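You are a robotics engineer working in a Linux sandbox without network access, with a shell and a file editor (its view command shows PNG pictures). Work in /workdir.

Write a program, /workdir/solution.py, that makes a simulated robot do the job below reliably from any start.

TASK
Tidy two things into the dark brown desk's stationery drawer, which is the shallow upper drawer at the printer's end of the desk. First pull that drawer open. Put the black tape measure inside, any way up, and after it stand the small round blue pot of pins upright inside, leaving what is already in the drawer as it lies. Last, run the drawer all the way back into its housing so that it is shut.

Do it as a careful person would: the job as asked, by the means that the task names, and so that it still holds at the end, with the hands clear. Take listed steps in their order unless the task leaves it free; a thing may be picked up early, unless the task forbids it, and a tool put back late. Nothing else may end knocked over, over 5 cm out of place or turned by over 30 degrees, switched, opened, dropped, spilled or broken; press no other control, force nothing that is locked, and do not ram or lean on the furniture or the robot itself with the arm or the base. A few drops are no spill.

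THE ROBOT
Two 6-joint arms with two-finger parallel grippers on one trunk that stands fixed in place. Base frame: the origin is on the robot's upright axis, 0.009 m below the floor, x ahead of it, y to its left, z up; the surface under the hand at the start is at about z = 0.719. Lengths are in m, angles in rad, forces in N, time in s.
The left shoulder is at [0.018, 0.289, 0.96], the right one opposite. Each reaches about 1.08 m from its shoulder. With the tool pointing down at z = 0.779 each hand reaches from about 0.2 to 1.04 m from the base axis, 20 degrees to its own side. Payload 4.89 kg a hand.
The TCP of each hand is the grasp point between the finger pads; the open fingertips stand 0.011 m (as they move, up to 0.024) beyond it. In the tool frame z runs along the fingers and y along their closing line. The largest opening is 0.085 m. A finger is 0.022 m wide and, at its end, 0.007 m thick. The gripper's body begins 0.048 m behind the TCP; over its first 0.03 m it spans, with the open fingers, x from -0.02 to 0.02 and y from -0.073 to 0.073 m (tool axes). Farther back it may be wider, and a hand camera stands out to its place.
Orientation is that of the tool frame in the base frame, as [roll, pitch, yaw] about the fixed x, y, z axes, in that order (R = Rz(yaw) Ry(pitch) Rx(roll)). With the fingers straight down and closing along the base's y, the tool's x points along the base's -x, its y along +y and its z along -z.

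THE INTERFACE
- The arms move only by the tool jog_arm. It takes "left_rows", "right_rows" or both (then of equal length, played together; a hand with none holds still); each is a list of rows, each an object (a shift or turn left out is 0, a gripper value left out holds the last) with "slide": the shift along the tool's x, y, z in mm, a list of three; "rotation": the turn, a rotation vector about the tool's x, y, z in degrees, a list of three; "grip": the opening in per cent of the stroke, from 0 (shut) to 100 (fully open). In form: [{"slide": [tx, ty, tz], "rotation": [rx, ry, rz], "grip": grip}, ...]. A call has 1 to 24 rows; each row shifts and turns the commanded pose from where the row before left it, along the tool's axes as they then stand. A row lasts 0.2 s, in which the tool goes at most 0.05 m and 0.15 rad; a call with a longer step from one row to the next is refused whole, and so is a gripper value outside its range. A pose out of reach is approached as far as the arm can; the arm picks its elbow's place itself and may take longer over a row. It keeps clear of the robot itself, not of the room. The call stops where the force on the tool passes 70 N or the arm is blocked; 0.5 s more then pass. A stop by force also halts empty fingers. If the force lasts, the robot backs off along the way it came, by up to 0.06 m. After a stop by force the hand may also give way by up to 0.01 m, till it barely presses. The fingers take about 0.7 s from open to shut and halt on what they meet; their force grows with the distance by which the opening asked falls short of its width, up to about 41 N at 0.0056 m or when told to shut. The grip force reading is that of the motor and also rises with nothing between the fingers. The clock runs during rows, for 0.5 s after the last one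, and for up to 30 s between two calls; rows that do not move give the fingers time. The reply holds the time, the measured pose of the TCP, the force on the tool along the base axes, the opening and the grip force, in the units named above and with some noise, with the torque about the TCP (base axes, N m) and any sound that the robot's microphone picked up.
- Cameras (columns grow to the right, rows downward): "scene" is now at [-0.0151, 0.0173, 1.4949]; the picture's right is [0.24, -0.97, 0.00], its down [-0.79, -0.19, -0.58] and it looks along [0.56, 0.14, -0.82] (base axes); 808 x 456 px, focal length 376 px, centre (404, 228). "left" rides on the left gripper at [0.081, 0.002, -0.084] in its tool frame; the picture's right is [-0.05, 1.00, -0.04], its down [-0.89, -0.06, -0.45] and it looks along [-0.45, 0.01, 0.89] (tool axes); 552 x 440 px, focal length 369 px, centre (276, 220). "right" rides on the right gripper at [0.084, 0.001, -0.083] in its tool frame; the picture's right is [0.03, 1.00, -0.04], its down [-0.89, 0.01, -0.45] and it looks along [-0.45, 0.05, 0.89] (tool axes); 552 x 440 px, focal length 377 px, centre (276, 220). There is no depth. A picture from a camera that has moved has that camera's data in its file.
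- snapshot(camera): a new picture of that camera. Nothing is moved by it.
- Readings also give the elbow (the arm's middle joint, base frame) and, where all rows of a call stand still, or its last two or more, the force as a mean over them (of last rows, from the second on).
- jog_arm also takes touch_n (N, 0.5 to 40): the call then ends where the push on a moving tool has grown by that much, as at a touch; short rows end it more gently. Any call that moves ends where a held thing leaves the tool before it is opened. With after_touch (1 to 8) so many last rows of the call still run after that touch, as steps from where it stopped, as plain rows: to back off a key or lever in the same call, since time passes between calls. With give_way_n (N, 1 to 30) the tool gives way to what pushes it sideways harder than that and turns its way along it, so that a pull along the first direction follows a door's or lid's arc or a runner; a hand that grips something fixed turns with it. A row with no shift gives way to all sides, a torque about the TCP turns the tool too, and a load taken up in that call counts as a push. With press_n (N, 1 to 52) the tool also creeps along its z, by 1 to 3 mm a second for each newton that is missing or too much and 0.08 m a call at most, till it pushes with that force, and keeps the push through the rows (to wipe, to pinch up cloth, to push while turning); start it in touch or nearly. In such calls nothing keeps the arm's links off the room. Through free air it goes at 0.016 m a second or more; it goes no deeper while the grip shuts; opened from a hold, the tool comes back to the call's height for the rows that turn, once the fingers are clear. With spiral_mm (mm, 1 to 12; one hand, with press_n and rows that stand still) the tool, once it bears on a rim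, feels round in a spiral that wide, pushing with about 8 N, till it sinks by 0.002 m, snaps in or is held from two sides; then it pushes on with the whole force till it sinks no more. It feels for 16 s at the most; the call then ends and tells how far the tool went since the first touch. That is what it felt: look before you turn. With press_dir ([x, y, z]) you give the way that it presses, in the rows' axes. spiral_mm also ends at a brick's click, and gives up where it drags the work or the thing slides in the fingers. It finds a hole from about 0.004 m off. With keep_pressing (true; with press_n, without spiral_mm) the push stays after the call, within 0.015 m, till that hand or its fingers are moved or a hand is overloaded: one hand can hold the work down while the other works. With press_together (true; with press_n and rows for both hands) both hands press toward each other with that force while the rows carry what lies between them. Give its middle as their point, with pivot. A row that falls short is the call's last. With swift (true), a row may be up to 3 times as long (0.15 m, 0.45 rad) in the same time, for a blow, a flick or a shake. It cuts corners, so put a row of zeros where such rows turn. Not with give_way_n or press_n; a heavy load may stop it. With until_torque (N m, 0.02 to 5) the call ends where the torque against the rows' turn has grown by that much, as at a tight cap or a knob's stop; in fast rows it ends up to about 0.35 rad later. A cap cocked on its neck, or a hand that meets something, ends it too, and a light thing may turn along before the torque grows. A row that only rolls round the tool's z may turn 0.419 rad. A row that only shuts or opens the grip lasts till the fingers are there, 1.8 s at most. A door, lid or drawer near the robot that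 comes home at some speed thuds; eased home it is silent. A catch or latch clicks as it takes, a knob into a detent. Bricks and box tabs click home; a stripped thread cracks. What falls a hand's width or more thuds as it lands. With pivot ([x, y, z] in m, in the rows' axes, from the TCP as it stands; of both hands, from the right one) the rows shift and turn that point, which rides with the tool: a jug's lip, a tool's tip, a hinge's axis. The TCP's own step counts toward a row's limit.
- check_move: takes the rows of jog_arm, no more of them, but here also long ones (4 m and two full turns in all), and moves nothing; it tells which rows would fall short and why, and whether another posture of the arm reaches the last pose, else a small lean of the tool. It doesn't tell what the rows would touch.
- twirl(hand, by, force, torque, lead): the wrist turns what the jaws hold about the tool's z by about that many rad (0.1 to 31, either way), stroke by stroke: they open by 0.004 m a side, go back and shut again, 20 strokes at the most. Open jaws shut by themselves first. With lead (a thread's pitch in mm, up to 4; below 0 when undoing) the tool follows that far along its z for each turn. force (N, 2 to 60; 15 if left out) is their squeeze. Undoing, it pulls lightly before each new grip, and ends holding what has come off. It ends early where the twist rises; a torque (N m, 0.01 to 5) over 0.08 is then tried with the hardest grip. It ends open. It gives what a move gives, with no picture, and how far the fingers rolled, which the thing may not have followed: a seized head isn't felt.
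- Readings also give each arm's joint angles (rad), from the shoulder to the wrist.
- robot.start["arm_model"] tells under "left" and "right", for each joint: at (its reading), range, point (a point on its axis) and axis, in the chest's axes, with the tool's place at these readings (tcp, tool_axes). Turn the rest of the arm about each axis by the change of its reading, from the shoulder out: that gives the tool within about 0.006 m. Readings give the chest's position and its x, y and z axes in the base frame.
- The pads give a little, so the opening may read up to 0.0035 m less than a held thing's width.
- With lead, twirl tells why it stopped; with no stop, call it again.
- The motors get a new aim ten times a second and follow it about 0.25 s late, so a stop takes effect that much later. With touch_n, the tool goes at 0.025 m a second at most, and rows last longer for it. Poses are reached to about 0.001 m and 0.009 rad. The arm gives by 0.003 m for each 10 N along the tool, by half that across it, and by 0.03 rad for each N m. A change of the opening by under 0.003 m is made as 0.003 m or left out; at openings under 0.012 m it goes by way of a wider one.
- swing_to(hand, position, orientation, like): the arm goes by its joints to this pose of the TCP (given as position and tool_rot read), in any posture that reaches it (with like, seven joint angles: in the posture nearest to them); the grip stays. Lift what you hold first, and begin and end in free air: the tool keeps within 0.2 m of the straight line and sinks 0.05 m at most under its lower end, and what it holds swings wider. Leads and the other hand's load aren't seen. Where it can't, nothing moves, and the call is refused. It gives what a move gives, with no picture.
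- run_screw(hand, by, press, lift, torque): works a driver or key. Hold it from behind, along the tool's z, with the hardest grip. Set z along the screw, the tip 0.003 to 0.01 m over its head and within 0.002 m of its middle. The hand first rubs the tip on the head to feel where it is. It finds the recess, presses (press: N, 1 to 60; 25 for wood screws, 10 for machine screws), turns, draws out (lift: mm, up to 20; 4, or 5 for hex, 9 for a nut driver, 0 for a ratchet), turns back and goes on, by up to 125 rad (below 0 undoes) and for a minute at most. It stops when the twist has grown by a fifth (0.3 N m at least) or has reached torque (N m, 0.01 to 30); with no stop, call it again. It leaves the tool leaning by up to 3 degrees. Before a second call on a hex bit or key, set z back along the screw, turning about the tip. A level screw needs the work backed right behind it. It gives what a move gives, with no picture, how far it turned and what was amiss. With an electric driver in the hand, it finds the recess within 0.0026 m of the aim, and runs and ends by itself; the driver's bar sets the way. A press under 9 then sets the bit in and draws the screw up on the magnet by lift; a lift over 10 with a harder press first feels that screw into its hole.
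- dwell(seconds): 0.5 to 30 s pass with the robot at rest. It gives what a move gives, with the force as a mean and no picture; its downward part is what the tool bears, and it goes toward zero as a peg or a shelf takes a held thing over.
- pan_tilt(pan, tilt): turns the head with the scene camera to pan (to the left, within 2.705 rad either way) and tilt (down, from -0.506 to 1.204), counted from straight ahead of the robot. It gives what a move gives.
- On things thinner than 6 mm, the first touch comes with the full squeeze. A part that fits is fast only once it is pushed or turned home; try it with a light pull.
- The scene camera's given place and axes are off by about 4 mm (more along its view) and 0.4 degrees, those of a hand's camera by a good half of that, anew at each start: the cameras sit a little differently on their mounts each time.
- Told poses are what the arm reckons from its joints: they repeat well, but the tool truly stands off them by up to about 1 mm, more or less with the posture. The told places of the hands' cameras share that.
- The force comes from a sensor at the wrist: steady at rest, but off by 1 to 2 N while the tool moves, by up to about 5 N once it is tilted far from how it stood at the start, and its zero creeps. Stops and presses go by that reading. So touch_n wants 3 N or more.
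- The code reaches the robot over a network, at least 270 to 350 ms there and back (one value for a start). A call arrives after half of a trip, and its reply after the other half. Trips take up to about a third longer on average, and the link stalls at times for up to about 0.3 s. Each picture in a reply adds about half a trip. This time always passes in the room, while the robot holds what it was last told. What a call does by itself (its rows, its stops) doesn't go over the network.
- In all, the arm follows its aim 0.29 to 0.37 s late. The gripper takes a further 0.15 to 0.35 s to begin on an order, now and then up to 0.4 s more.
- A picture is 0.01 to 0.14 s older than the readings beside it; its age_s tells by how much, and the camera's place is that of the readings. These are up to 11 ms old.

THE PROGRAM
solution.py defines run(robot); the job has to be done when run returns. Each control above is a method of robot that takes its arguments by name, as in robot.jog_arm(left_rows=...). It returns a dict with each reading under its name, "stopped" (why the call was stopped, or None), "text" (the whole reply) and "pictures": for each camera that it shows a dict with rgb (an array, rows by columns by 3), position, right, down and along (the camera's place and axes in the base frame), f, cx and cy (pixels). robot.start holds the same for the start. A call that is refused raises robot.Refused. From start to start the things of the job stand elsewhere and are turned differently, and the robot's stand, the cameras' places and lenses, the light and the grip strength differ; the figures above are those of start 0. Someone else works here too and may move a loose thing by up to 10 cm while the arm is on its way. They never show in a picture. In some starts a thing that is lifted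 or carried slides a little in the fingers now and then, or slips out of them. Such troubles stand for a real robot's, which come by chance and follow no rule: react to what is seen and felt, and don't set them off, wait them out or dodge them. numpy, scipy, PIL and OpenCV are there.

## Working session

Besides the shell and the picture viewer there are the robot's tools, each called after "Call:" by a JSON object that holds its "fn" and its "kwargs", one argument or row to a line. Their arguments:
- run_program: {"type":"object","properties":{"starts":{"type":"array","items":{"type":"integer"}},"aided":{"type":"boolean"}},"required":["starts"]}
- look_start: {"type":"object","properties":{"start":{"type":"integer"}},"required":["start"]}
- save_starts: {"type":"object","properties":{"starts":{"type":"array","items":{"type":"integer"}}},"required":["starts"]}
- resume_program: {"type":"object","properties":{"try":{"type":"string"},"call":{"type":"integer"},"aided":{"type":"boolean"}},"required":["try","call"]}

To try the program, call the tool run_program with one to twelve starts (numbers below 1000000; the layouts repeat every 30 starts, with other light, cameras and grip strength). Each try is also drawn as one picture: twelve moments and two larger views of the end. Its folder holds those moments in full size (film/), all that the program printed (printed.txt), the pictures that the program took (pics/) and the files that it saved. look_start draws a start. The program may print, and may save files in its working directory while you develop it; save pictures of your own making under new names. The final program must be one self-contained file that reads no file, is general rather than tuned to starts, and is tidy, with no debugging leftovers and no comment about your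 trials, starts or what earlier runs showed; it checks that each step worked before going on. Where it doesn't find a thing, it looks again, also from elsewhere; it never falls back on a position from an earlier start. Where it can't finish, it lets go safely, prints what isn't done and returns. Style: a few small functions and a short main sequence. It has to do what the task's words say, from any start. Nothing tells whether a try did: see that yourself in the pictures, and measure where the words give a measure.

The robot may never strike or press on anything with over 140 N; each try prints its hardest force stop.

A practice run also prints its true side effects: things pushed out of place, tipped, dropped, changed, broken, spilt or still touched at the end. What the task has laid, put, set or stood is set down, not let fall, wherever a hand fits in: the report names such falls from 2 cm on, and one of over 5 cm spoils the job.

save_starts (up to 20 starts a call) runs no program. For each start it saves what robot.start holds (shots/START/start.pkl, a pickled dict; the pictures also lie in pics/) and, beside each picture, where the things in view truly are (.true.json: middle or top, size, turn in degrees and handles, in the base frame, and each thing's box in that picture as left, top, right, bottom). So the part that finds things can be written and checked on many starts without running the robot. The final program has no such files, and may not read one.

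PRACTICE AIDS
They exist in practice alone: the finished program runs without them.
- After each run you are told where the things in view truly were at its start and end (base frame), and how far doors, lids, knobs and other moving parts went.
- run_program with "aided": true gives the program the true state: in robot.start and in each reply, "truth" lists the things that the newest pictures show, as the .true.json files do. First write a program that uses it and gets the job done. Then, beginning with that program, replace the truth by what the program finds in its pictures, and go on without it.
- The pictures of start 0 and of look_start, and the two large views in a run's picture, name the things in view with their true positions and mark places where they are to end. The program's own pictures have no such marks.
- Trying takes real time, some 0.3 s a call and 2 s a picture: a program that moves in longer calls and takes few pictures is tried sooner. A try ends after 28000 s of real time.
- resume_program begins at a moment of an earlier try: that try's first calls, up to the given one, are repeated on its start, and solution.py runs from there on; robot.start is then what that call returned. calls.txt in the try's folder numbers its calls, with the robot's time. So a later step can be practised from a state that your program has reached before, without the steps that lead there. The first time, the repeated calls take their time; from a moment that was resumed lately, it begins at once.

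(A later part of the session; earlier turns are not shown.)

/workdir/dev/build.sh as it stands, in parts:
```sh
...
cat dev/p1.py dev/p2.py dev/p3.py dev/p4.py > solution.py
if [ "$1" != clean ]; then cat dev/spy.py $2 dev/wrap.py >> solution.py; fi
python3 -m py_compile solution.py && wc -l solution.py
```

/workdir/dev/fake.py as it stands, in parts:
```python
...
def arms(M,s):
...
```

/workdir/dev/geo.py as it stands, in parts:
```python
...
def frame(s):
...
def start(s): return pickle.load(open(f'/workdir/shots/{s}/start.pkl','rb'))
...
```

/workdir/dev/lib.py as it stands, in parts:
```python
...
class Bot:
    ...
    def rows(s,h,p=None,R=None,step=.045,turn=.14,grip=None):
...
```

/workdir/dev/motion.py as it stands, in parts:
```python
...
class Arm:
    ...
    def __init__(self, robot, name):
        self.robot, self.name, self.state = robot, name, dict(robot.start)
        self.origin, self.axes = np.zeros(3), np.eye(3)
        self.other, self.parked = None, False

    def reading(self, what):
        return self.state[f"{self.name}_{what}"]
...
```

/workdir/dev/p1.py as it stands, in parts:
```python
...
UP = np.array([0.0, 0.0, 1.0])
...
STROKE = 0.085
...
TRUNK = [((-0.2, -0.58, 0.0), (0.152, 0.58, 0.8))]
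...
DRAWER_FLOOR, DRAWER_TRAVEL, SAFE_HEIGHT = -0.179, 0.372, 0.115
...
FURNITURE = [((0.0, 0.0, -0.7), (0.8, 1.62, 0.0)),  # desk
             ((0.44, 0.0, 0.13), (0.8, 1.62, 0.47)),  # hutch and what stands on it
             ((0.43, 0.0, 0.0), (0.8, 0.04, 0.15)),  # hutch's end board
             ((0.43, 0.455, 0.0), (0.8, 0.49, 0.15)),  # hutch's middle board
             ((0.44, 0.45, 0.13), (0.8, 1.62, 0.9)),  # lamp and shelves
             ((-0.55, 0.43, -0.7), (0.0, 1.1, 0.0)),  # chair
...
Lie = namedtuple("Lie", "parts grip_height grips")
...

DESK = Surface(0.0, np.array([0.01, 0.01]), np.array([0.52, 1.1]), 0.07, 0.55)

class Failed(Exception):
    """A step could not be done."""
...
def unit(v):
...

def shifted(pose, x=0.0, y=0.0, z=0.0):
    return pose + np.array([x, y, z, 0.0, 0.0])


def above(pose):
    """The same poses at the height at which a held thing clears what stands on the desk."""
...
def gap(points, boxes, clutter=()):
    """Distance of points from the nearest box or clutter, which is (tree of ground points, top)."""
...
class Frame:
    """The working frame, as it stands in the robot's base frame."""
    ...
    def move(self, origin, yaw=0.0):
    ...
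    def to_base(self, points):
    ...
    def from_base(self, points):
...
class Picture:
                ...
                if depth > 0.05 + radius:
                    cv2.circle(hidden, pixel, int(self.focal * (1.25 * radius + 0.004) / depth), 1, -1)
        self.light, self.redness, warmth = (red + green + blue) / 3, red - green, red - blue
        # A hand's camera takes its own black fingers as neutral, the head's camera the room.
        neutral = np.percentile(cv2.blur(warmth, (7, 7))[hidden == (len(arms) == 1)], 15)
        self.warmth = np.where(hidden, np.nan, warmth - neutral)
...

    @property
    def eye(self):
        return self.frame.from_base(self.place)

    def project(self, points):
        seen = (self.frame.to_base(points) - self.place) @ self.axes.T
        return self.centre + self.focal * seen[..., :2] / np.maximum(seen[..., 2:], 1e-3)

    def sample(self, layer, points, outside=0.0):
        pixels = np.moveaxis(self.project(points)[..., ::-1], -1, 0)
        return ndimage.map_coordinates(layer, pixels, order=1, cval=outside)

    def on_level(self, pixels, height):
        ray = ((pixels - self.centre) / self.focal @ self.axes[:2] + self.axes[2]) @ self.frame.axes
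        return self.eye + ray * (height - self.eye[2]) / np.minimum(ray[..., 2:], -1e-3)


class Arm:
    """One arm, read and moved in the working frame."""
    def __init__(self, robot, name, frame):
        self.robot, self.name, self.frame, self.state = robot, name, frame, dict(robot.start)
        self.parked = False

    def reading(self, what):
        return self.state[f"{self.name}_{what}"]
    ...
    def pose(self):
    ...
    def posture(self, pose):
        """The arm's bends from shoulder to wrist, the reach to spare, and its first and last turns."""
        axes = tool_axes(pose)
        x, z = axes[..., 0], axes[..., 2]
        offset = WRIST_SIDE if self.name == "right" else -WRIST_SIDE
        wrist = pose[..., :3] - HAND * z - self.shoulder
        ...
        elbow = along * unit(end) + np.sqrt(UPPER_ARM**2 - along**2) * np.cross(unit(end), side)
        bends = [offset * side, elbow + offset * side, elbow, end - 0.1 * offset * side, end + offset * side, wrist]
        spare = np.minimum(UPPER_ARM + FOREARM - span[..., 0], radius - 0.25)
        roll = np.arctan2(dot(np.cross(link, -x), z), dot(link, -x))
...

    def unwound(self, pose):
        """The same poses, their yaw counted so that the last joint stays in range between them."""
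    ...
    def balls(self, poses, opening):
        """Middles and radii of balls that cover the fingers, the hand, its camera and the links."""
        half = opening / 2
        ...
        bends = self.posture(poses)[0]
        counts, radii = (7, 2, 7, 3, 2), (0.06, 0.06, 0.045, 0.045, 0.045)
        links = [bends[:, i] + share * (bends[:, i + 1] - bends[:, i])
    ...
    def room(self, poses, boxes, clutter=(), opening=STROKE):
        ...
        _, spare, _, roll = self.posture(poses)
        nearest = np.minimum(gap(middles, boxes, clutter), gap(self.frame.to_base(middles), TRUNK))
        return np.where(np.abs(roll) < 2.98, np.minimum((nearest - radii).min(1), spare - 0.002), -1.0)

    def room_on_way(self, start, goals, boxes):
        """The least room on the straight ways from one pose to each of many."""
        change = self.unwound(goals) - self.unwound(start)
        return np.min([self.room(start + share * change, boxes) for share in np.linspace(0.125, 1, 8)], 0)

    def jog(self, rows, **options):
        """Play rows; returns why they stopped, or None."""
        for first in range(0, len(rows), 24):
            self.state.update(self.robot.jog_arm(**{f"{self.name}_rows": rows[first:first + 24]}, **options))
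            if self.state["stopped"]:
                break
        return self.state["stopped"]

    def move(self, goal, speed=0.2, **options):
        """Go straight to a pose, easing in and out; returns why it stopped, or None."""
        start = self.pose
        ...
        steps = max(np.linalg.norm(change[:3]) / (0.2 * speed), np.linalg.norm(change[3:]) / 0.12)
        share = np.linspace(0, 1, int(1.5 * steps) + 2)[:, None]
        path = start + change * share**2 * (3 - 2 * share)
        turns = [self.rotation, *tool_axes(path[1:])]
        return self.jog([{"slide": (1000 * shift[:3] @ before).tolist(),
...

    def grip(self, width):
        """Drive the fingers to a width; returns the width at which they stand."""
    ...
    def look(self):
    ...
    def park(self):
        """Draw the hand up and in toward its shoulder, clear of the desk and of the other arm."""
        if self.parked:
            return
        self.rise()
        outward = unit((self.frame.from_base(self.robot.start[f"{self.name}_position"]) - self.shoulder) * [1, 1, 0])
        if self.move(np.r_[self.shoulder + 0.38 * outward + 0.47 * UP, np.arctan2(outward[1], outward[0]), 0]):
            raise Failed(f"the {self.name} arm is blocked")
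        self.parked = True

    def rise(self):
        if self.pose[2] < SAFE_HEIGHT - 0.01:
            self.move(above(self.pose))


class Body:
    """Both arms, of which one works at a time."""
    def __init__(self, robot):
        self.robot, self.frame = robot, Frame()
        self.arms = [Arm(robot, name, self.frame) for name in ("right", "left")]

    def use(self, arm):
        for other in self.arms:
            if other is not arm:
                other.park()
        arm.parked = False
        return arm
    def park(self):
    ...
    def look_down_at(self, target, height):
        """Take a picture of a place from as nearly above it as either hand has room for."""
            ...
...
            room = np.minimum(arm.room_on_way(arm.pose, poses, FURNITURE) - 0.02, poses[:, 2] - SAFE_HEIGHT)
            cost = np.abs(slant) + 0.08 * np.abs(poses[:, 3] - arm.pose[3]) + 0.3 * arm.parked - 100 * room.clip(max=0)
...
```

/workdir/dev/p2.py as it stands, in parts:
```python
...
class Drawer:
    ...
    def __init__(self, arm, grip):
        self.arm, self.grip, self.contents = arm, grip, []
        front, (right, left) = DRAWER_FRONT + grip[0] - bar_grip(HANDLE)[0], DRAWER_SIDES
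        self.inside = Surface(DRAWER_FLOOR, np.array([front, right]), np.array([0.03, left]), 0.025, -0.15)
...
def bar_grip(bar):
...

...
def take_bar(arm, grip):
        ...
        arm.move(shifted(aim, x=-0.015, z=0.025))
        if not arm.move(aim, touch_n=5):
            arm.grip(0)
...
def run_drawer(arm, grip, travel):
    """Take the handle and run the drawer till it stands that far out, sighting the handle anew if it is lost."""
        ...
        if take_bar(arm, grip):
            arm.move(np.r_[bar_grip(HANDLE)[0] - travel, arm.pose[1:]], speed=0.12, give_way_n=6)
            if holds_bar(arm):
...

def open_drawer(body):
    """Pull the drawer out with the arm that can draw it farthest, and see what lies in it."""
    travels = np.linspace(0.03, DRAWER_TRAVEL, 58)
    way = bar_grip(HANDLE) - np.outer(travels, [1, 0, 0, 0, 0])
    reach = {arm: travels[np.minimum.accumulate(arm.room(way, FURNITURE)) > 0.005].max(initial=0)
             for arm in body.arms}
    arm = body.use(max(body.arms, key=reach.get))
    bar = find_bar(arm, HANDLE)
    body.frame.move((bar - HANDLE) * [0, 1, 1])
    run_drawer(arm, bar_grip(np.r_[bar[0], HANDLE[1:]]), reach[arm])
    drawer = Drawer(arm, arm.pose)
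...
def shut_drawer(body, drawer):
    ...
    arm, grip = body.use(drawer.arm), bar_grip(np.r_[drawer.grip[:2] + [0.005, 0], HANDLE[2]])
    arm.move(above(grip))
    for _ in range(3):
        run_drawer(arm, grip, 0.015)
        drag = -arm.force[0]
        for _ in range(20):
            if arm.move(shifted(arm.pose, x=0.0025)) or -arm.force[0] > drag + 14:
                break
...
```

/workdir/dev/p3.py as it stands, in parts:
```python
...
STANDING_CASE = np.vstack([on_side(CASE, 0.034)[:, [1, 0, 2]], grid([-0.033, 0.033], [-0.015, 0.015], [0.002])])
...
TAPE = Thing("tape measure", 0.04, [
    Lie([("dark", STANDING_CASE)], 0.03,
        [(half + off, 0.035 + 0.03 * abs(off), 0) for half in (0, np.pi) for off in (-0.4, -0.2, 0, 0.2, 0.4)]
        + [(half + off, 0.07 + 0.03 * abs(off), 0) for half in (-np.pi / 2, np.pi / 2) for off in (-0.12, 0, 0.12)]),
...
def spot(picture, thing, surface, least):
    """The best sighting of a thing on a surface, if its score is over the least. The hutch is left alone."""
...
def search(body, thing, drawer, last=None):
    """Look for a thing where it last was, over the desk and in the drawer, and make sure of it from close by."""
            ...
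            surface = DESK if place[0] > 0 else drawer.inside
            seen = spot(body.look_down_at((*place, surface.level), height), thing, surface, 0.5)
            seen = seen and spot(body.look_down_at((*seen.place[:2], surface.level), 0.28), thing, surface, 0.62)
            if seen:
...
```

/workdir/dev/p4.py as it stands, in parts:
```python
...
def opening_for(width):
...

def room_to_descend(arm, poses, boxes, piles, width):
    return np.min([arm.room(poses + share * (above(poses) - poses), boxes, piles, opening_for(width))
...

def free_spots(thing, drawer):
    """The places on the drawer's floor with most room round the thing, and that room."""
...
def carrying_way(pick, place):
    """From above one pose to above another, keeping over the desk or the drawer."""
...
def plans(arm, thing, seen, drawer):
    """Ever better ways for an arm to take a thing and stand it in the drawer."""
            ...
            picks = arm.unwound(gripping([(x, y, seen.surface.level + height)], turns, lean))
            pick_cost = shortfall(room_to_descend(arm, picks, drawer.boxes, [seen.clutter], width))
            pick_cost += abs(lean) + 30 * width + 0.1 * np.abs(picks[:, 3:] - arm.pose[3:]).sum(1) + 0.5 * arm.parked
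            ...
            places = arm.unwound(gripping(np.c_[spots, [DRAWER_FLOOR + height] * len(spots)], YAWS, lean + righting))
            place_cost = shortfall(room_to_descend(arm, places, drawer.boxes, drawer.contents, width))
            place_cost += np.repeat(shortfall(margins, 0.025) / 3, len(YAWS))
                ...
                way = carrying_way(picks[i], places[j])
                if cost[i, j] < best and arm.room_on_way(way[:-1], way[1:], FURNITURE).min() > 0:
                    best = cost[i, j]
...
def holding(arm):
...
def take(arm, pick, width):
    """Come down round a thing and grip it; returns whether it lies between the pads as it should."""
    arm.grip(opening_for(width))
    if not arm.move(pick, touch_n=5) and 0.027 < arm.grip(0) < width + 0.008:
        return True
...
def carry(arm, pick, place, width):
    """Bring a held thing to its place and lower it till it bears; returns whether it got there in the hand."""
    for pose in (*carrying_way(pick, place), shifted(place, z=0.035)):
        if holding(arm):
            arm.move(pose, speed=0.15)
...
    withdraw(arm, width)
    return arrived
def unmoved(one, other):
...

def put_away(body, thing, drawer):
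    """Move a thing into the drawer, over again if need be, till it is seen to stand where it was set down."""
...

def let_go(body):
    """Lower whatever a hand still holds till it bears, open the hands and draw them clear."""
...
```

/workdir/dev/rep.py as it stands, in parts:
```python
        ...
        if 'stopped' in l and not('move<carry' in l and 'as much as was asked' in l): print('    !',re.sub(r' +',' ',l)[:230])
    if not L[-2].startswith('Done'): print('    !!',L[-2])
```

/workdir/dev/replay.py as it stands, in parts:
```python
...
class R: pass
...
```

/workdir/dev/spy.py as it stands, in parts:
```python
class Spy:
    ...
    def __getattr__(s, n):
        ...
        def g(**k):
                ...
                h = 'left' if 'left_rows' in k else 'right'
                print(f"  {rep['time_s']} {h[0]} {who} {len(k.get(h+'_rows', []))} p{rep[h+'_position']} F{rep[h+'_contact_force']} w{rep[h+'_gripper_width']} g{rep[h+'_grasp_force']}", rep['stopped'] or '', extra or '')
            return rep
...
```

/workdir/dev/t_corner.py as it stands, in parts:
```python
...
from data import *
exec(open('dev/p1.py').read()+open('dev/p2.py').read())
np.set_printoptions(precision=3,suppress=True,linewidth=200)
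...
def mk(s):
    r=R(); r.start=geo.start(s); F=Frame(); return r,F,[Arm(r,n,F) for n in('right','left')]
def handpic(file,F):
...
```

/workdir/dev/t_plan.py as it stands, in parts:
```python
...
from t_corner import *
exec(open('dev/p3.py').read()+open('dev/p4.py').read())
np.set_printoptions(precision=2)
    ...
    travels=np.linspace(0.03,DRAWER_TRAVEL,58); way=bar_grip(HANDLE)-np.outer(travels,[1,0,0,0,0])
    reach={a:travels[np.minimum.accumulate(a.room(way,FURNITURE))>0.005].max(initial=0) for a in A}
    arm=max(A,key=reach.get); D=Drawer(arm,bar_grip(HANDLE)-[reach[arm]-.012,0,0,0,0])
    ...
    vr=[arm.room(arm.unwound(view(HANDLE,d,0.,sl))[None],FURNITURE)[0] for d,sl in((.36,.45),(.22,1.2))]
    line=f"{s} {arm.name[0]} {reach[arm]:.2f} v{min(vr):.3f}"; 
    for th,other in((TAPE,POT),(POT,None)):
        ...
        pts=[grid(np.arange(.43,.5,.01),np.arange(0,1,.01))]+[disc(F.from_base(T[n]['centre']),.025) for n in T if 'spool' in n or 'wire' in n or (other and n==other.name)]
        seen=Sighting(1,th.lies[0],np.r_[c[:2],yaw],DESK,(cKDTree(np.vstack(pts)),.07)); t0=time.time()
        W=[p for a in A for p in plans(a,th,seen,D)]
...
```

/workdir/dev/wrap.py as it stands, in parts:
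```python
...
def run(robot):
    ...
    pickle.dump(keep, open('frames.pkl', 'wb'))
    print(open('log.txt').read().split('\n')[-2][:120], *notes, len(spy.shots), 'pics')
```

View /tmp/a.png

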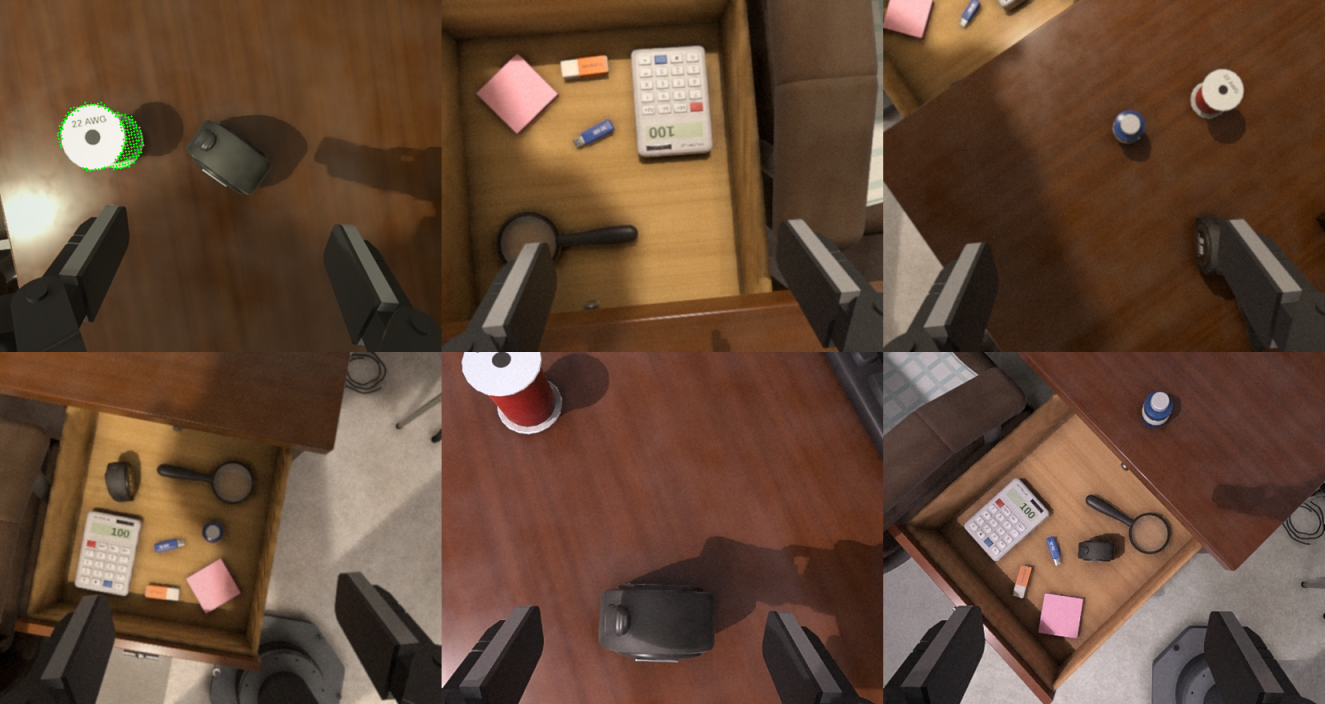

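```bash
cd /workdir && python3 - <<'E'
def sub(f,*pairs):
    p=open(f).read()
    for a,b in pairs:
        assert p.count(a)==1,(f,a,p.count(a))
        p=p.replace(a,b)
    open(f,'w').write(p)
open('dev/ed.py','w').write('''def sub(f,*pairs):
    p=open(f).read()
    for a,b in pairs:
        assert p.count(a)==1,(f,a,p.count(a))
        p=p.replace(a,b)
    open(f,'w').write(p)
''')
sub('dev/p1.py',
("np.array([0.52, 1.1]), 0.07, 0.55)","np.array([0.52, 1.1]), 0.055, 0.55)"),
("        self.parked = False\n\n    def reading","        self.other, self.parked = None, False\n\n    def reading"),
('''    @property
    def force(self):''','''    @property
    def rest(self):
        """The pose drawn up and in from the first one, clear of the desk."""
        first = self.frame.from_base(self.robot.start[f"{self.name}_position"])
        outward = unit((first - self.shoulder) * [1, 1, 0])
        return np.r_[self.shoulder + 0.38 * outward + 0.47 * UP, np.arctan2(outward[1], outward[0]), 0]

    @property
    def force(self):'''),
("        bends = [offset * side, elbow + offset * side, elbow, end - 0.1 * offset * side, end + offset * side, wrist]\n",
 "        out = offset * side\n        bends = [0 * out, 1.1 * out, elbow + out, elbow, end - 0.1 * out, end + out, wrist]\n"),
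("(7, 2, 7, 3, 2), (0.06, 0.06, 0.045, 0.045, 0.045)","(3, 7, 2, 7, 3, 2), (0.07, 0.06, 0.06, 0.045, 0.045, 0.045)"),
('''        nearest = np.minimum(gap(middles, boxes, clutter), gap(self.frame.to_base(middles), TRUNK))
''','''        other_arm = cKDTree(self.other.balls(self.other.rest[None], STROKE)[0][0])
        nearest = np.min([gap(middles, boxes, clutter), gap(self.frame.to_base(middles), TRUNK),
                          other_arm.query(middles, distance_upper_bound=0.25)[0] - 0.085], 0)
'''),
('''            self.state.update(self.robot.jog_arm(**{f"{self.name}_rows": rows[first:first + 24]}, **options))
            if self.state["stopped"]:
                break
        return self.state["stopped"]
''','''            reply = self.robot.jog_arm(**{f"{self.name}_rows": rows[first:first + 24]}, **options)
            self.state.update(reply)
            if reply["stopped"] or "out of reach" in reply["text"]:
                return False
        return True
'''),
("returns why they stopped, or None.","returns whether they ran to their end."),
("returns why it stopped, or None.","returns whether it got there."),
('''    def grip(self, width):''','''    def travel(self, goal):
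        """Go to a pose over the furniture, by way of one nearer the shoulder if the straight way lacks room."""
        middle = (self.pose + self.unwound(goal)) / 2
        stops = middle + np.outer([0, 0.1, 0.2, 0.3], np.r_[self.shoulder + 0.2 * UP - middle[:3], 0, 0])
        room = np.minimum(self.room_on_way(self.pose, stops), self.room_on_way(stops, goal))
        best = np.argmax(room.clip(max=0.015).round(3))
        return (best == 0 or self.move(stops[best])) and self.move(goal)

    def grip(self, width):'''),
("def room_on_way(self, start, goals, boxes):\n        \"\"\"The least room on the straight ways from one pose to each of many.\"\"\"\n        change = self.unwound(goals) - self.unwound(start)\n        return np.min([self.room(start + share * change, boxes) for share in np.linspace(0.125, 1, 8)], 0)",
 "def room_on_way(self, starts, goals):\n        \"\"\"The least room on each of many straight ways.\"\"\"\n        change = self.unwound(goals) - self.unwound(starts)\n        return np.min([self.room(starts + share * change, FURNITURE) for share in eased(12)[1:]], 0)"),
('''        share = np.linspace(0, 1, int(1.5 * steps) + 2)[:, None]
        path = start + change * share**2 * (3 - 2 * share)
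''','''        path = start + np.outer(eased(int(1.5 * steps) + 1), change)
'''),
('''def shifted(pose''','''def eased(steps):
    """Shares from 0 to 1 in steps that are short at both ends."""
    share = np.linspace(0, 1, steps + 1)
    return share**2 * (3 - 2 * share)


def shifted(pose'''),
('''        """Draw the hand up and in toward its shoulder, clear of the desk and of the other arm."""
        if self.parked:
            return
        self.rise()
        outward = unit((self.frame.from_base(self.robot.start[f"{self.name}_position"]) - self.shoulder) * [1, 1, 0])
        if self.move(np.r_[self.shoulder + 0.38 * outward + 0.47 * UP, np.arctan2(outward[1], outward[0]), 0]):
            raise Failed(f"the {self.name} arm is blocked")
''','''        if not (self.parked or self.rise() and self.move(self.rest)):
            raise Failed(f"the {self.name} arm is blocked")
'''),
('''        if self.pose[2] < SAFE_HEIGHT - 0.01:
            self.move(above(self.pose))
''','''        return self.pose[2] > SAFE_HEIGHT - 0.01 or self.move(above(self.pose))
'''),
('''for name in ("right", "left")]
''','''for name in ("right", "left")]
        self.arms[1].other, self.arms[0].other = self.arms
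'''),
('''        for other in self.arms:
            if other is not arm:
                other.park()
''','''        arm.other.park()
'''),
("arm.room_on_way(arm.pose, poses, FURNITURE)","arm.room_on_way(arm.pose, poses)"),
)
sub('dev/p2.py',
("    return np.r_[bar + [-0.001, 0, 0.001], 0, 0.5]",'    """The pose that pinches the handle: leant under the desk\'s edge at first, more upright as the drawer comes out."""\n    return np.r_[bar + [-0.001, 0, 0.001], 0, 0.5 + 0.8 * (bar[0] - HANDLE[0])]\n\n\ndef drawn_out(travel):\n    return bar_grip(HANDLE - [travel, 0, 0])'),
("if not arm.move(aim, touch_n=5):","if arm.move(aim, touch_n=5):"),
("arm.move(np.r_[bar_grip(HANDLE)[0] - travel, arm.pose[1:]], speed","arm.move(np.where([1, 0, 0, 0, 1], drawn_out(travel), arm.pose), speed"),
('''    travels = np.linspace(0.03, DRAWER_TRAVEL, 58)
    way = bar_grip(HANDLE) - np.outer(travels, [1, 0, 0, 0, 0])
    reach = {arm: travels[np.minimum.accumulate(arm.room(way, FURNITURE)) > 0.005].max(initial=0)
             for arm in body.arms}
    arm = body.use(max(body.arms, key=reach.get))
''','''    arm = body.use(max(body.arms, key=longest_pull))
'''),
("reach[arm])","longest_pull(arm))"),
('''def open_drawer(body):''','''def longest_pull(arm):
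    """How far an arm can draw the drawer out and still lift its hand away."""
    travels = np.linspace(0.03, DRAWER_TRAVEL, 58)
    way = np.array([drawn_out(travel + 0.012) for travel in travels])
    return travels[np.minimum.accumulate(arm.room_to_rise(way, FURNITURE)) > 0.005].max(initial=0)


def open_drawer(body):'''),
("DRAWER_FRONT + grip[0] - bar_grip(HANDLE)[0]","DRAWER_FRONT + grip[0] - HANDLE[0]"),
("    arm.move(above(grip))\n","    arm.travel(above(grip))\n"),
("run_drawer(arm, grip, 0.015)","run_drawer(arm, grip, 0.016)"),
('''        for _ in range(20):
            if arm.move(shifted(arm.pose, x=0.0025)) or -arm.force[0] > drag + 14:''','''        for _ in range(45):
            if not arm.move(shifted(arm.pose, x=0.001)) or -arm.force[0] > drag + 11:'''),
)
sub('dev/p1.py',('''    def jog(self''','''    def room_to_rise(self, poses, *obstacles):
        """The least room on the way straight up from each pose."""
        return np.min([self.room(poses + share * (above(poses) - poses), *obstacles) for share in eased(4)], 0)

    def jog(self'''))
sub('dev/p3.py',
('Lie([("dark", STANDING_CASE)], 0.03,','Lie([("dark", STANDING_CASE)], 0.033,'),
("0.035 + 0.03 * abs(off)","0.035 + 0.05 * abs(off)"),
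("            seen = spot(body.look_down_at((*place, surface.level), height), thing, surface, 0.5)\n","            picture = body.look_down_at((*place, surface.level), height if surface is DESK else 0.28)\n            seen = spot(picture, thing, surface, 0.5)\n"),
)
p=open('dev/p4.py').read()
a=p.index('def room_to_descend'); b=p.index('def free_spots'); p=p[:a]+p[b:]
a=p.index('def put_away'); b=p.index('def let_go')
p=p[:a]+'''def stands_inside(seen):
    return seen.surface is not DESK and not any(righting for _, _, righting in seen.lie.grips)


def put_away(body, thing, drawer):
    """Move a thing into the drawer, over again if it was moved or slipped, till it is seen to stand there."""
    before, seen = None, search(body, thing, drawer)
    for _ in range(12):
        ways = [plan for arm in body.arms for plan in plans(arm, thing, seen, drawer)]
        if not ways:
            break
        _, arm, width, pick, place = min(ways, key=lambda plan: plan.cost)
        set_down = (body.use(arm).travel(above(pick))
                    and (unmoved(seen, spot(arm.look(), thing, seen.surface, 0.5)) or unmoved(seen, before))
                    and take(arm, pick, width) and carry(arm, pick, place, width))
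        before, seen = seen, search(body, thing, drawer, arm.pose)
        if seen.surface is not DESK:
            drawer.contents.append(seen.clutter)
        if set_down and stands_inside(seen):
            break
    if not stands_inside(seen):
        raise Failed(f"the {thing.name} could not be put in the drawer")
    low, high = seen.place[:2] - thing.radius, seen.place[:2] + thing.radius
    drawer.boxes.append(((*low, DRAWER_FLOOR), (*high, DRAWER_FLOOR + 0.07)))


'''+p[b:]
open('dev/p4.py','w').write(p)
sub('dev/p4.py',
("room_to_descend(arm, picks, drawer.boxes, [seen.clutter], width)","arm.room_to_rise(picks, drawer.boxes, [seen.clutter], opening_for(width))"),
("room_to_descend(arm, places, drawer.boxes, drawer.contents, width)","arm.room_to_rise(places, drawer.boxes, drawer.contents, opening_for(width))"),
("way[1:], FURNITURE)","way[1:])"),
("if not arm.move(pick, touch_n=5) and","if arm.move(pick, touch_n=5) and"),
('''    for pose in (*carrying_way(pick, place), shifted(place, z=0.035)):
        if holding(arm):
            arm.move(pose, speed=0.15)
    arrived = holding(arm) and arm.move(shifted(place, z=-0.02), speed=0.019, touch_n=5) and holding(arm)
''','''    for pose in (*carrying_way(pick, place), shifted(place, z=0.035)):
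        if holding(arm) and not arm.move(pose, speed=0.15) and holding(arm):
            raise Failed("the way to the drawer is blocked")
    arrived = holding(arm) and not arm.move(shifted(place, z=-0.02), speed=0.019, touch_n=5) and holding(arm)
'''))
sub('dev/spy.py',("rep['stopped'] or '', extra or '')","rep['stopped'] or '', ['stopped '+l for l in rep['text'].split('\\n') if 'out of reach' in l] or '', extra or '')"))
sub('dev/wrap.py',("open('log.txt').read().split('\\n')[-2][:120]","[l[:150] for l in open('log.txt').read().split('\\n') if l[:1].isalpha()][-1]"))
sub('dev/rep.py',("if not L[-2].startswith('Done'): print('    !!',L[-2])","if not L[-2].startswith('Done'): print('    !!',[l for l in L if l[:1].isalpha()][-1])"))
sub('dev/t_corner.py',("r=R(); r.start=geo.start(s); F=Frame(); return r,F,[Arm(r,n,F) for n in('right','left')]","r=R(); r.start=geo.start(s); b=Body(r); return r,b.frame,b.arms"))
sub('dev/t_plan.py',("reach={a:travels[np.minimum.accumulate(a.room(way,FURNITURE))>0.005].max(initial=0) for a in A}","reach={a:longest_pull(a) for a in A}"),("DESK,(cKDTree(np.vstack(pts)),.07))","DESK,(cKDTree(np.vstack(pts)),.055))"),("{reach[arm]:.2f}","{reach[arm]:.2f}/{reach[arm.other]:.2f}"))
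E
cat > /tmp/v.py <<'E'
exec(open('dev/replay.py').read())
r=R(); r.start=geo.start(33); b=Body(r); a=b.arms[0]
for z in (.609,.627,.64,.7,.8): print(z,a.room(np.array([[.366,.311,z-.712,-.11,.5]]),[]))
E
python3 /tmp/v.py; python3 dev/t_plan.py 33 93 3 63 123 75 2 35 17 88 23
```

```text
0.609 [0.013]
0.627 [0.014]
0.64 [0.003]
0.7 [-0.039]
0.8 [-0.053]
33 l 0.28/0.27 v0.056 | NOPLAN [0.31 0.69 0.03] | l c2.4 w0.04 lean0.3 to[-0.05  0.15] 2s
93 r 0.30/0.28 v0.029 | l c3.8 w0.035 lean0.6 to[-0.06  0.15] 6s | l c3.8 w0.04 lean0.3 to[-0.03  0.27] 3s
3 r 0.37/0.37 v0.081 | r c2.2 w0.035 lean0.3 to[-0.06  0.34] 4s | r c1.6 w0.04 lean-0.3 to[-0.14  0.15] 1s
63 r 0.37/0.37 v0.081 | r c2.2 w0.035 lean0.3 to[-0.06  0.34] 4s | r c1.6 w0.04 lean-0.3 to[-0.14  0.15] 1s
123 r 0.37/0.37 v0.081 | r c2.0 w0.035 lean0.1 to[-0.06  0.33] 7s ?
75 r 0.37/0.37 v0.081 | r c5.3 w0.07360000000000001 lean0.6 to[-0.11  0.22] 3s | r c1.2 w0.04 lean0.0 to[-0.07  0.33] 2s
2 r 0.37/0.37 v0.081 | r c3.1 w0.045000000000000005 lean-0.7 to[-0.06  0.32] 5s | r c1.2 w0.04 lean0.0 to[-0.1   0.24] 0s
35 r 0.37/0.37 v0.081 | r c3.3 w0.045000000000000005 lean-0.7 to[-0.1   0.19] 3s | r c1.2 w0.04 lean0.0 to[-0.07  0.33] 1s
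17 l 0.37/0.21 v0.081 | r c2.9 w0.035 lean0.4 to[-0.06  0.33] 5s | r c2.4 w0.04 lean0.5 to[-0.11  0.22] 1s
88 l 0.37/0.23 v0.081 | r c4.3 w0.07360000000000001 lean0.5 to[-0.11  0.19] 5s | l c1.4 w0.04 lean0.1 to[-0.07  0.31] 2s
23 l 0.37/0.32 v0.081 | r c3.4 w0.035 lean-0.7 to[-0.06  0.32] 4s | r c1.9 w0.04 lean0.1 to[-0.1   0.24] 1s
```

```bash
cd /workdir && ls && ls dev && cat dev/build.sh && cat dev/p1.py
```

```text
__pycache__
dev
pics
runs
shots
solution.py
start0
build.sh
data.py
ed.py
fake.py
fitdims.py
geo.py
lib.py
maps.pkl
mont.py
motion.py
p1.py
p2.py
p3.py
p4.py
rep.py
replay.py
spy.py
stands.py
t2.py
t_corner.py
t_plan.py
t_spot.py
tab.py
wrap.py
#!/bin/bash
cd /workdir
cat dev/p1.py dev/p2.py dev/p3.py dev/p4.py > solution.py
if [ "$1" != clean ]; then cat dev/spy.py $2 dev/wrap.py >> solution.py; fi
python3 -m py_compile solution.py && wc -l solution.py
"""Tidy the tape measure and the pot of pins into the desk's stationery drawer.

Work is done in the desk's frame, which is found anew by the cameras: its origin is the front corner
of the desk top at the printer's end, x runs into the desk, y along its front and z up.
A pose is (x, y, z, yaw, lean): the fingers close level and lean from straight down toward yaw.
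"""
from collections import namedtuple

import cv2
import numpy as np
from scipy import ndimage, optimize
from scipy.spatial import cKDTree
from scipy.spatial.transform import Rotation

UP = np.array([0.0, 0.0, 1.0])
YAWS = np.arange(24) * np.pi / 12

# The robot's build. Boxes are given by their low and high corners.
STROKE = 0.085
UPPER_ARM, FOREARM, WRIST_SIDE, WRIST_LINK, HAND = 0.425, 0.392, 0.134, 0.1, 0.242
CAMERA, CAMERA_PITCH = np.array([0.083, 0.0, -0.084]), 0.465
TRUNK = [((-0.2, -0.58, 0.0), (0.152, 0.58, 0.8))]

# The furniture's build, in the desk's frame, with the drawer shut.
ROUGH_DESK_HEIGHT = 0.712
HANDLE, BAR_LENGTH = np.array([-0.009, 0.230, -0.110]), 0.07
DRAWER_FLOOR, DRAWER_TRAVEL, SAFE_HEIGHT = -0.179, 0.372, 0.115
DRAWER_FRONT, DRAWER_SIDES, HUTCH_FRONT = 0.048, (0.056, 0.402), 0.43
FURNITURE = [((0.0, 0.0, -0.7), (0.8, 1.62, 0.0)),  # desk
             ((0.44, 0.0, 0.13), (0.8, 1.62, 0.47)),  # hutch and what stands on it
             ((0.43, 0.0, 0.0), (0.8, 0.04, 0.15)),  # hutch's end board
             ((0.43, 0.455, 0.0), (0.8, 0.49, 0.15)),  # hutch's middle board
             ((0.44, 0.45, 0.13), (0.8, 1.62, 0.9)),  # lamp and shelves
             ((-0.55, 0.43, -0.7), (0.0, 1.1, 0.0)),  # chair
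             ((-0.8, 0.47, -0.7), (-0.45, 1.05, 0.55))]  # chair back

# A level place to look at, with the height of what lies on it and how much lighter than it a black thing may look.
Surface = namedtuple("Surface", "level low high clutter_height black")
Thing = namedtuple("Thing", "name radius lies")
# A way a thing can lie: its parts as (colour, points), and its grips as (yaw, width, lean that stands it up).
Lie = namedtuple("Lie", "parts grip_height grips")
Sighting = namedtuple("Sighting", "score lie place surface clutter")
Plan = namedtuple("Plan", "cost arm width pick place")

DESK = Surface(0.0, np.array([0.01, 0.01]), np.array([0.52, 1.1]), 0.055, 0.55)


class Failed(Exception):
    """A step could not be done."""


# ---------------------------------------------------------------- geometry

def unit(v):
    return v / np.linalg.norm(v, axis=-1, keepdims=True)


def dot(a, b):
    return np.sum(a * b, axis=-1)


def about_z(angle):
    return Rotation.from_euler("z", angle).as_matrix()


def grid(*axes):
    """All combinations of the given values, one to a row."""
    return np.stack(np.meshgrid(*axes, indexing="ij"), -1).reshape(-1, len(axes)).astype(float)


def eased(steps):
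    """Shares from 0 to 1 in steps that are short at both ends."""
    share = np.linspace(0, 1, steps + 1)
    return share**2 * (3 - 2 * share)


def shifted(pose, x=0.0, y=0.0, z=0.0):
    return pose + np.array([x, y, z, 0.0, 0.0])


def above(pose):
    """The same poses at the height at which a held thing clears what stands on the desk."""
    return np.where(np.arange(5) == 2, SAFE_HEIGHT, pose)


def climb(score, guess, steps):
    """The best values near a guess, and their score."""
    simplex = np.vstack([guess, guess + np.diag(steps)])
    best = optimize.minimize(lambda v: -score(v), guess, method="Nelder-Mead",
                             options={"initial_simplex": simplex, "xatol": 2e-4, "fatol": 1e-3})
    return best.x, -best.fun


def tool_axes(pose):
    """The tool's x, y and z axes, as columns, for one pose or many."""
    yaw, lean = pose[..., 3], pose[..., 4:5]
    ahead = np.stack([np.cos(yaw), np.sin(yaw), np.zeros_like(yaw)], -1)
    y, z = np.cross(UP, ahead), np.sin(lean) * ahead - np.cos(lean) * UP
    return np.stack([np.cross(y, z), y, z], -1)


def view(target, distance, yaw, slant):
    """Poses whose camera looks at a target from a distance, slanted from straight down toward yaw."""
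    pose = np.zeros(np.shape(slant) + (5,))
    pose[..., 3], pose[..., 4] = yaw, slant
    eye = target - distance * tool_axes(pose)[..., 2]
    pose[..., 4] -= CAMERA_PITCH
    pose[..., :3] = eye - tool_axes(pose) @ CAMERA
    return pose


def gap(points, boxes, clutter=()):
    """Distance of points from the nearest box or clutter, which is (tree of ground points, top)."""
    nearest = np.full(points.shape[:-1], 0.2)
    for low, high in boxes:
        outside = np.maximum(np.maximum(low - points, points - high), 0)
        nearest = np.minimum(nearest, np.linalg.norm(outside, axis=-1))
    for ground, top in clutter:
        aside = ground.query(points[..., :2], distance_upper_bound=0.1)[0]
        nearest = np.minimum(nearest, np.hypot(aside, np.maximum(points[..., 2] - top, 0)))
    return nearest


class Frame:
    """The working frame, as it stands in the robot's base frame."""

    def __init__(self):
        self.origin, self.axes = ROUGH_DESK_HEIGHT * UP, np.eye(3)

    def move(self, origin, yaw=0.0):
        self.origin, self.axes = self.to_base(origin), self.axes @ about_z(yaw)

    def to_base(self, points):
        return self.origin + points @ self.axes.T

    def from_base(self, points):
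        return (points - self.origin) @ self.axes


# ---------------------------------------------------------------- the robot

class Picture:
    """A picture as layers: lightness, redness, warmth of colour (unknown behind the robot) and likeness to wood."""

    def __init__(self, data, arms):
        self.frame, self.place = arms[0].frame, np.array(data["position"])
        self.axes = np.array([data["right"], data["down"], data["along"]])
        self.focal, self.centre = data["f"], np.array([data["cx"], data["cy"]]) - 0.5
        red, green, blue = cv2.split(np.log(cv2.GaussianBlur(data["rgb"].astype(np.float32), (0, 0), 0.8) + 6))
        hidden = np.zeros(red.shape, np.uint8)
        for arm in arms:
            middles, radii = arm.balls(arm.pose[None], arm.reading("gripper_width"))
            depths = (self.frame.to_base(middles[0]) - self.place) @ self.axes[2]
            for pixel, radius, depth in zip(self.project(middles[0]).astype(int), radii, depths):
                if depth > 0.05 + radius:
                    cv2.circle(hidden, pixel, int(self.focal * (1.25 * radius + 0.004) / depth), 1, -1)
        self.light, self.redness, warmth = (red + green + blue) / 3, red - green, red - blue
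        # A hand's camera takes its own black fingers as neutral, the head's camera the room.
        neutral = np.percentile(cv2.blur(warmth, (7, 7))[hidden == (len(arms) == 1)], 15)
        self.warmth = np.where(hidden, np.nan, warmth - neutral)
        self.wood = np.nan_to_num(np.clip((self.warmth - 0.26) / 0.12, -1, 1))

    @property
    def eye(self):
        return self.frame.from_base(self.place)

    def project(self, points):
        seen = (self.frame.to_base(points) - self.place) @ self.axes.T
        return self.centre + self.focal * seen[..., :2] / np.maximum(seen[..., 2:], 1e-3)

    def sample(self, layer, points, outside=0.0):
        pixels = np.moveaxis(self.project(points)[..., ::-1], -1, 0)
        return ndimage.map_coordinates(layer, pixels, order=1, cval=outside)

    def on_level(self, pixels, height):
        ray = ((pixels - self.centre) / self.focal @ self.axes[:2] + self.axes[2]) @ self.frame.axes
        return self.eye + ray * (height - self.eye[2]) / np.minimum(ray[..., 2:], -1e-3)


class Arm:
    """One arm, read and moved in the working frame."""

    def __init__(self, robot, name, frame):
        self.robot, self.name, self.frame, self.state = robot, name, frame, dict(robot.start)
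        self.other, self.parked = None, False

    def reading(self, what):
        return self.state[f"{self.name}_{what}"]

    @property
    def shoulder(self):
        on_chest = self.robot.start["arm_model"][self.name]["point"][0]
        return self.frame.from_base(np.add(on_chest, self.state["chest position"]))

    @property
    def rotation(self):
        return self.frame.axes.T @ Rotation.from_euler("xyz", self.reading("tool_rot")).as_matrix()

    @property
    def pose(self):
        x, y, z = self.rotation.T
        place = self.frame.from_base(self.reading("position"))
        return self.unwound(np.r_[place, np.arctan2(-y[0], y[1]), np.arctan2(-x[2], -z[2])])

    @property
    def rest(self):
        """The pose drawn up and in from the first one, clear of the desk."""
        first = self.frame.from_base(self.robot.start[f"{self.name}_position"])
        outward = unit((first - self.shoulder) * [1, 1, 0])
        return np.r_[self.shoulder + 0.38 * outward + 0.47 * UP, np.arctan2(outward[1], outward[0]), 0]

    @property
    def force(self):
        return self.reading("contact_force") @ self.frame.axes

    def posture(self, pose):
        """The arm's bends from shoulder to wrist, the reach to spare, and its first and last turns."""
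        axes = tool_axes(pose)
        x, z = axes[..., 0], axes[..., 2]
        offset = WRIST_SIDE if self.name == "right" else -WRIST_SIDE
        wrist = pose[..., :3] - HAND * z - self.shoulder
        radius = np.maximum(np.hypot(wrist[..., 0], wrist[..., 1]), WRIST_SIDE)
        swing = np.arctan2(wrist[..., 1], wrist[..., 0]) - np.arcsin(offset / radius)
        side = np.stack([-np.sin(swing), np.cos(swing), np.zeros_like(swing)], -1)
        link = unit(np.cross(z, side))
        end = wrist - WRIST_LINK * link - offset * side
        span = np.linalg.norm(end, axis=-1, keepdims=True)
        along = np.minimum((span**2 + UPPER_ARM**2 - FOREARM**2) / (2 * span), UPPER_ARM)
        elbow = along * unit(end) + np.sqrt(UPPER_ARM**2 - along**2) * np.cross(unit(end), side)
        out = offset * side
        bends = [0 * out, 1.1 * out, elbow + out, elbow, end - 0.1 * out, end + out, wrist]
        spare = np.minimum(UPPER_ARM + FOREARM - span[..., 0], radius - 0.25)
        roll = np.arctan2(dot(np.cross(link, -x), z), dot(link, -x))
        return self.shoulder + np.stack(bends, -2), spare, swing, roll

    def unwound(self, pose):
        """The same poses, their yaw counted so that the last joint stays in range between them."""
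        _, _, swing, roll = self.posture(pose)
        pose = np.array(pose, float)
        pose[..., 3] += 2 * np.pi * np.round((swing - roll - pose[..., 3]) / (2 * np.pi))
        return pose

    def balls(self, poses, opening):
        """Middles and radii of balls that cover the fingers, the hand, its camera and the links."""
        half = opening / 2
        finger = [(half + 0.002, 0.006, 0.011), (half + 0.008, -0.018, 0.013),
                  (half + 0.018, -0.042, 0.017), (0.052, -0.078, 0.02)]
        balls = np.array([(0, s * y, z, r) for y, z, r in finger for s in (1, -1)]
                         + [(0, 0, z, 0.041) for z in (-0.11, -0.15, -0.2)]
                         + [(*CAMERA, 0.028), (0.065, 0, -0.115, 0.03)])
        hand = poses[:, None, :3] + np.einsum("nij,kj->nki", tool_axes(poses), balls[:, :3])
        bends = self.posture(poses)[0]
        counts, radii = (3, 7, 2, 7, 3, 2), (0.07, 0.06, 0.06, 0.045, 0.045, 0.045)
        links = [bends[:, i] + share * (bends[:, i + 1] - bends[:, i])
                 for i, count in enumerate(counts) for share in np.arange(1, count + 1) / count]
        return np.concatenate([hand, np.stack(links, 1)], 1), np.r_[balls[:, 3], np.repeat(radii, counts)]

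    def room(self, poses, boxes, clutter=(), opening=STROKE):
        """How much room the arm has at each pose; below zero where it collides or cannot reach."""
        middles, radii = self.balls(poses, opening)
        _, spare, _, roll = self.posture(poses)
        other_arm = cKDTree(self.other.balls(self.other.rest[None], STROKE)[0][0])
        nearest = np.min([gap(middles, boxes, clutter), gap(self.frame.to_base(middles), TRUNK),
                          other_arm.query(middles, distance_upper_bound=0.25)[0] - 0.085], 0)
        return np.where(np.abs(roll) < 2.98, np.minimum((nearest - radii).min(1), spare - 0.002), -1.0)

    def room_on_way(self, starts, goals):
        """The least room on each of many straight ways."""
        change = self.unwound(goals) - self.unwound(starts)
        return np.min([self.room(starts + share * change, FURNITURE) for share in eased(12)[1:]], 0)

    def room_to_rise(self, poses, *obstacles):
        """The least room on the way straight up from each pose."""
        return np.min([self.room(poses + share * (above(poses) - poses), *obstacles) for share in eased(4)], 0)

    def jog(self, rows, **options):
        """Play rows; returns whether they ran to their end."""
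        for first in range(0, len(rows), 24):
            reply = self.robot.jog_arm(**{f"{self.name}_rows": rows[first:first + 24]}, **options)
            self.state.update(reply)
            if reply["stopped"] or "out of reach" in reply["text"]:
                return False
        return True

    def move(self, goal, speed=0.2, **options):
        """Go straight to a pose, easing in and out; returns whether it got there."""
        start = self.pose
        change = self.unwound(goal) - start
        steps = max(np.linalg.norm(change[:3]) / (0.2 * speed), np.linalg.norm(change[3:]) / 0.12)
        path = start + np.outer(eased(int(1.5 * steps) + 1), change)
        turns = [self.rotation, *tool_axes(path[1:])]
        return self.jog([{"slide": (1000 * shift[:3] @ before).tolist(),
                          "rotation": Rotation.from_matrix(before.T @ after).as_rotvec(degrees=True).tolist()}
                         for shift, before, after in zip(np.diff(path, axis=0), turns, turns[1:])], **options)

    def travel(self, goal):
        """Go to a pose over the furniture, by way of one nearer the shoulder if the straight way lacks room."""
        middle = (self.pose + self.unwound(goal)) / 2
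        stops = middle + np.outer([0, 0.1, 0.2, 0.3], np.r_[self.shoulder + 0.2 * UP - middle[:3], 0, 0])
        room = np.minimum(self.room_on_way(self.pose, stops), self.room_on_way(stops, goal))
        best = np.argmax(room.clip(max=0.015).round(3))
        return (best == 0 or self.move(stops[best])) and self.move(goal)

    def grip(self, width):
        """Drive the fingers to a width; returns the width at which they stand."""
        self.jog([{"grip": float(np.clip(100 * width / STROKE, 0, 100))}])
        return self.reading("gripper_width")

    def look(self):
        return Picture(self.robot.snapshot(camera=self.name)["pictures"][self.name], [self])

    def park(self):
        if not (self.parked or self.rise() and self.move(self.rest)):
            raise Failed(f"the {self.name} arm is blocked")
        self.parked = True

    def rise(self):
        return self.pose[2] > SAFE_HEIGHT - 0.01 or self.move(above(self.pose))


class Body:
    """Both arms, of which one works at a time."""

    def __init__(self, robot):
        self.robot, self.frame = robot, Frame()
        self.arms = [Arm(robot, name, self.frame) for name in ("right", "left")]
        self.arms[1].other, self.arms[0].other = self.arms

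    def use(self, arm):
        arm.other.park()
        arm.parked = False
        return arm

    def park(self):
        for arm in self.arms:
            arm.park()

    def look_round(self, pan):
        self.robot.pan_tilt(pan=pan, tilt=0.85)
        return Picture(self.robot.snapshot(camera="scene")["pictures"]["scene"], self.arms)

    def look_down_at(self, target, height):
        """Take a picture of a place from as nearly above it as either hand has room for."""
        slant, yaw = grid(np.arange(-1.0, 1.01, 0.1), YAWS).T
        choices = []
        for arm in self.arms:
            arm.rise()
            poses = arm.unwound(view(np.array(target), height - target[2], yaw, slant))
            room = np.minimum(arm.room_on_way(arm.pose, poses) - 0.02, poses[:, 2] - SAFE_HEIGHT)
            cost = np.abs(slant) + 0.08 * np.abs(poses[:, 3] - arm.pose[3]) + 0.3 * arm.parked - 100 * room.clip(max=0)
            choices.append((cost.min(), arm, poses[np.argmin(cost)]))
        _, arm, pose = min(choices, key=lambda choice: choice[0])
        self.use(arm).move(pose)
        return arm.look()
```

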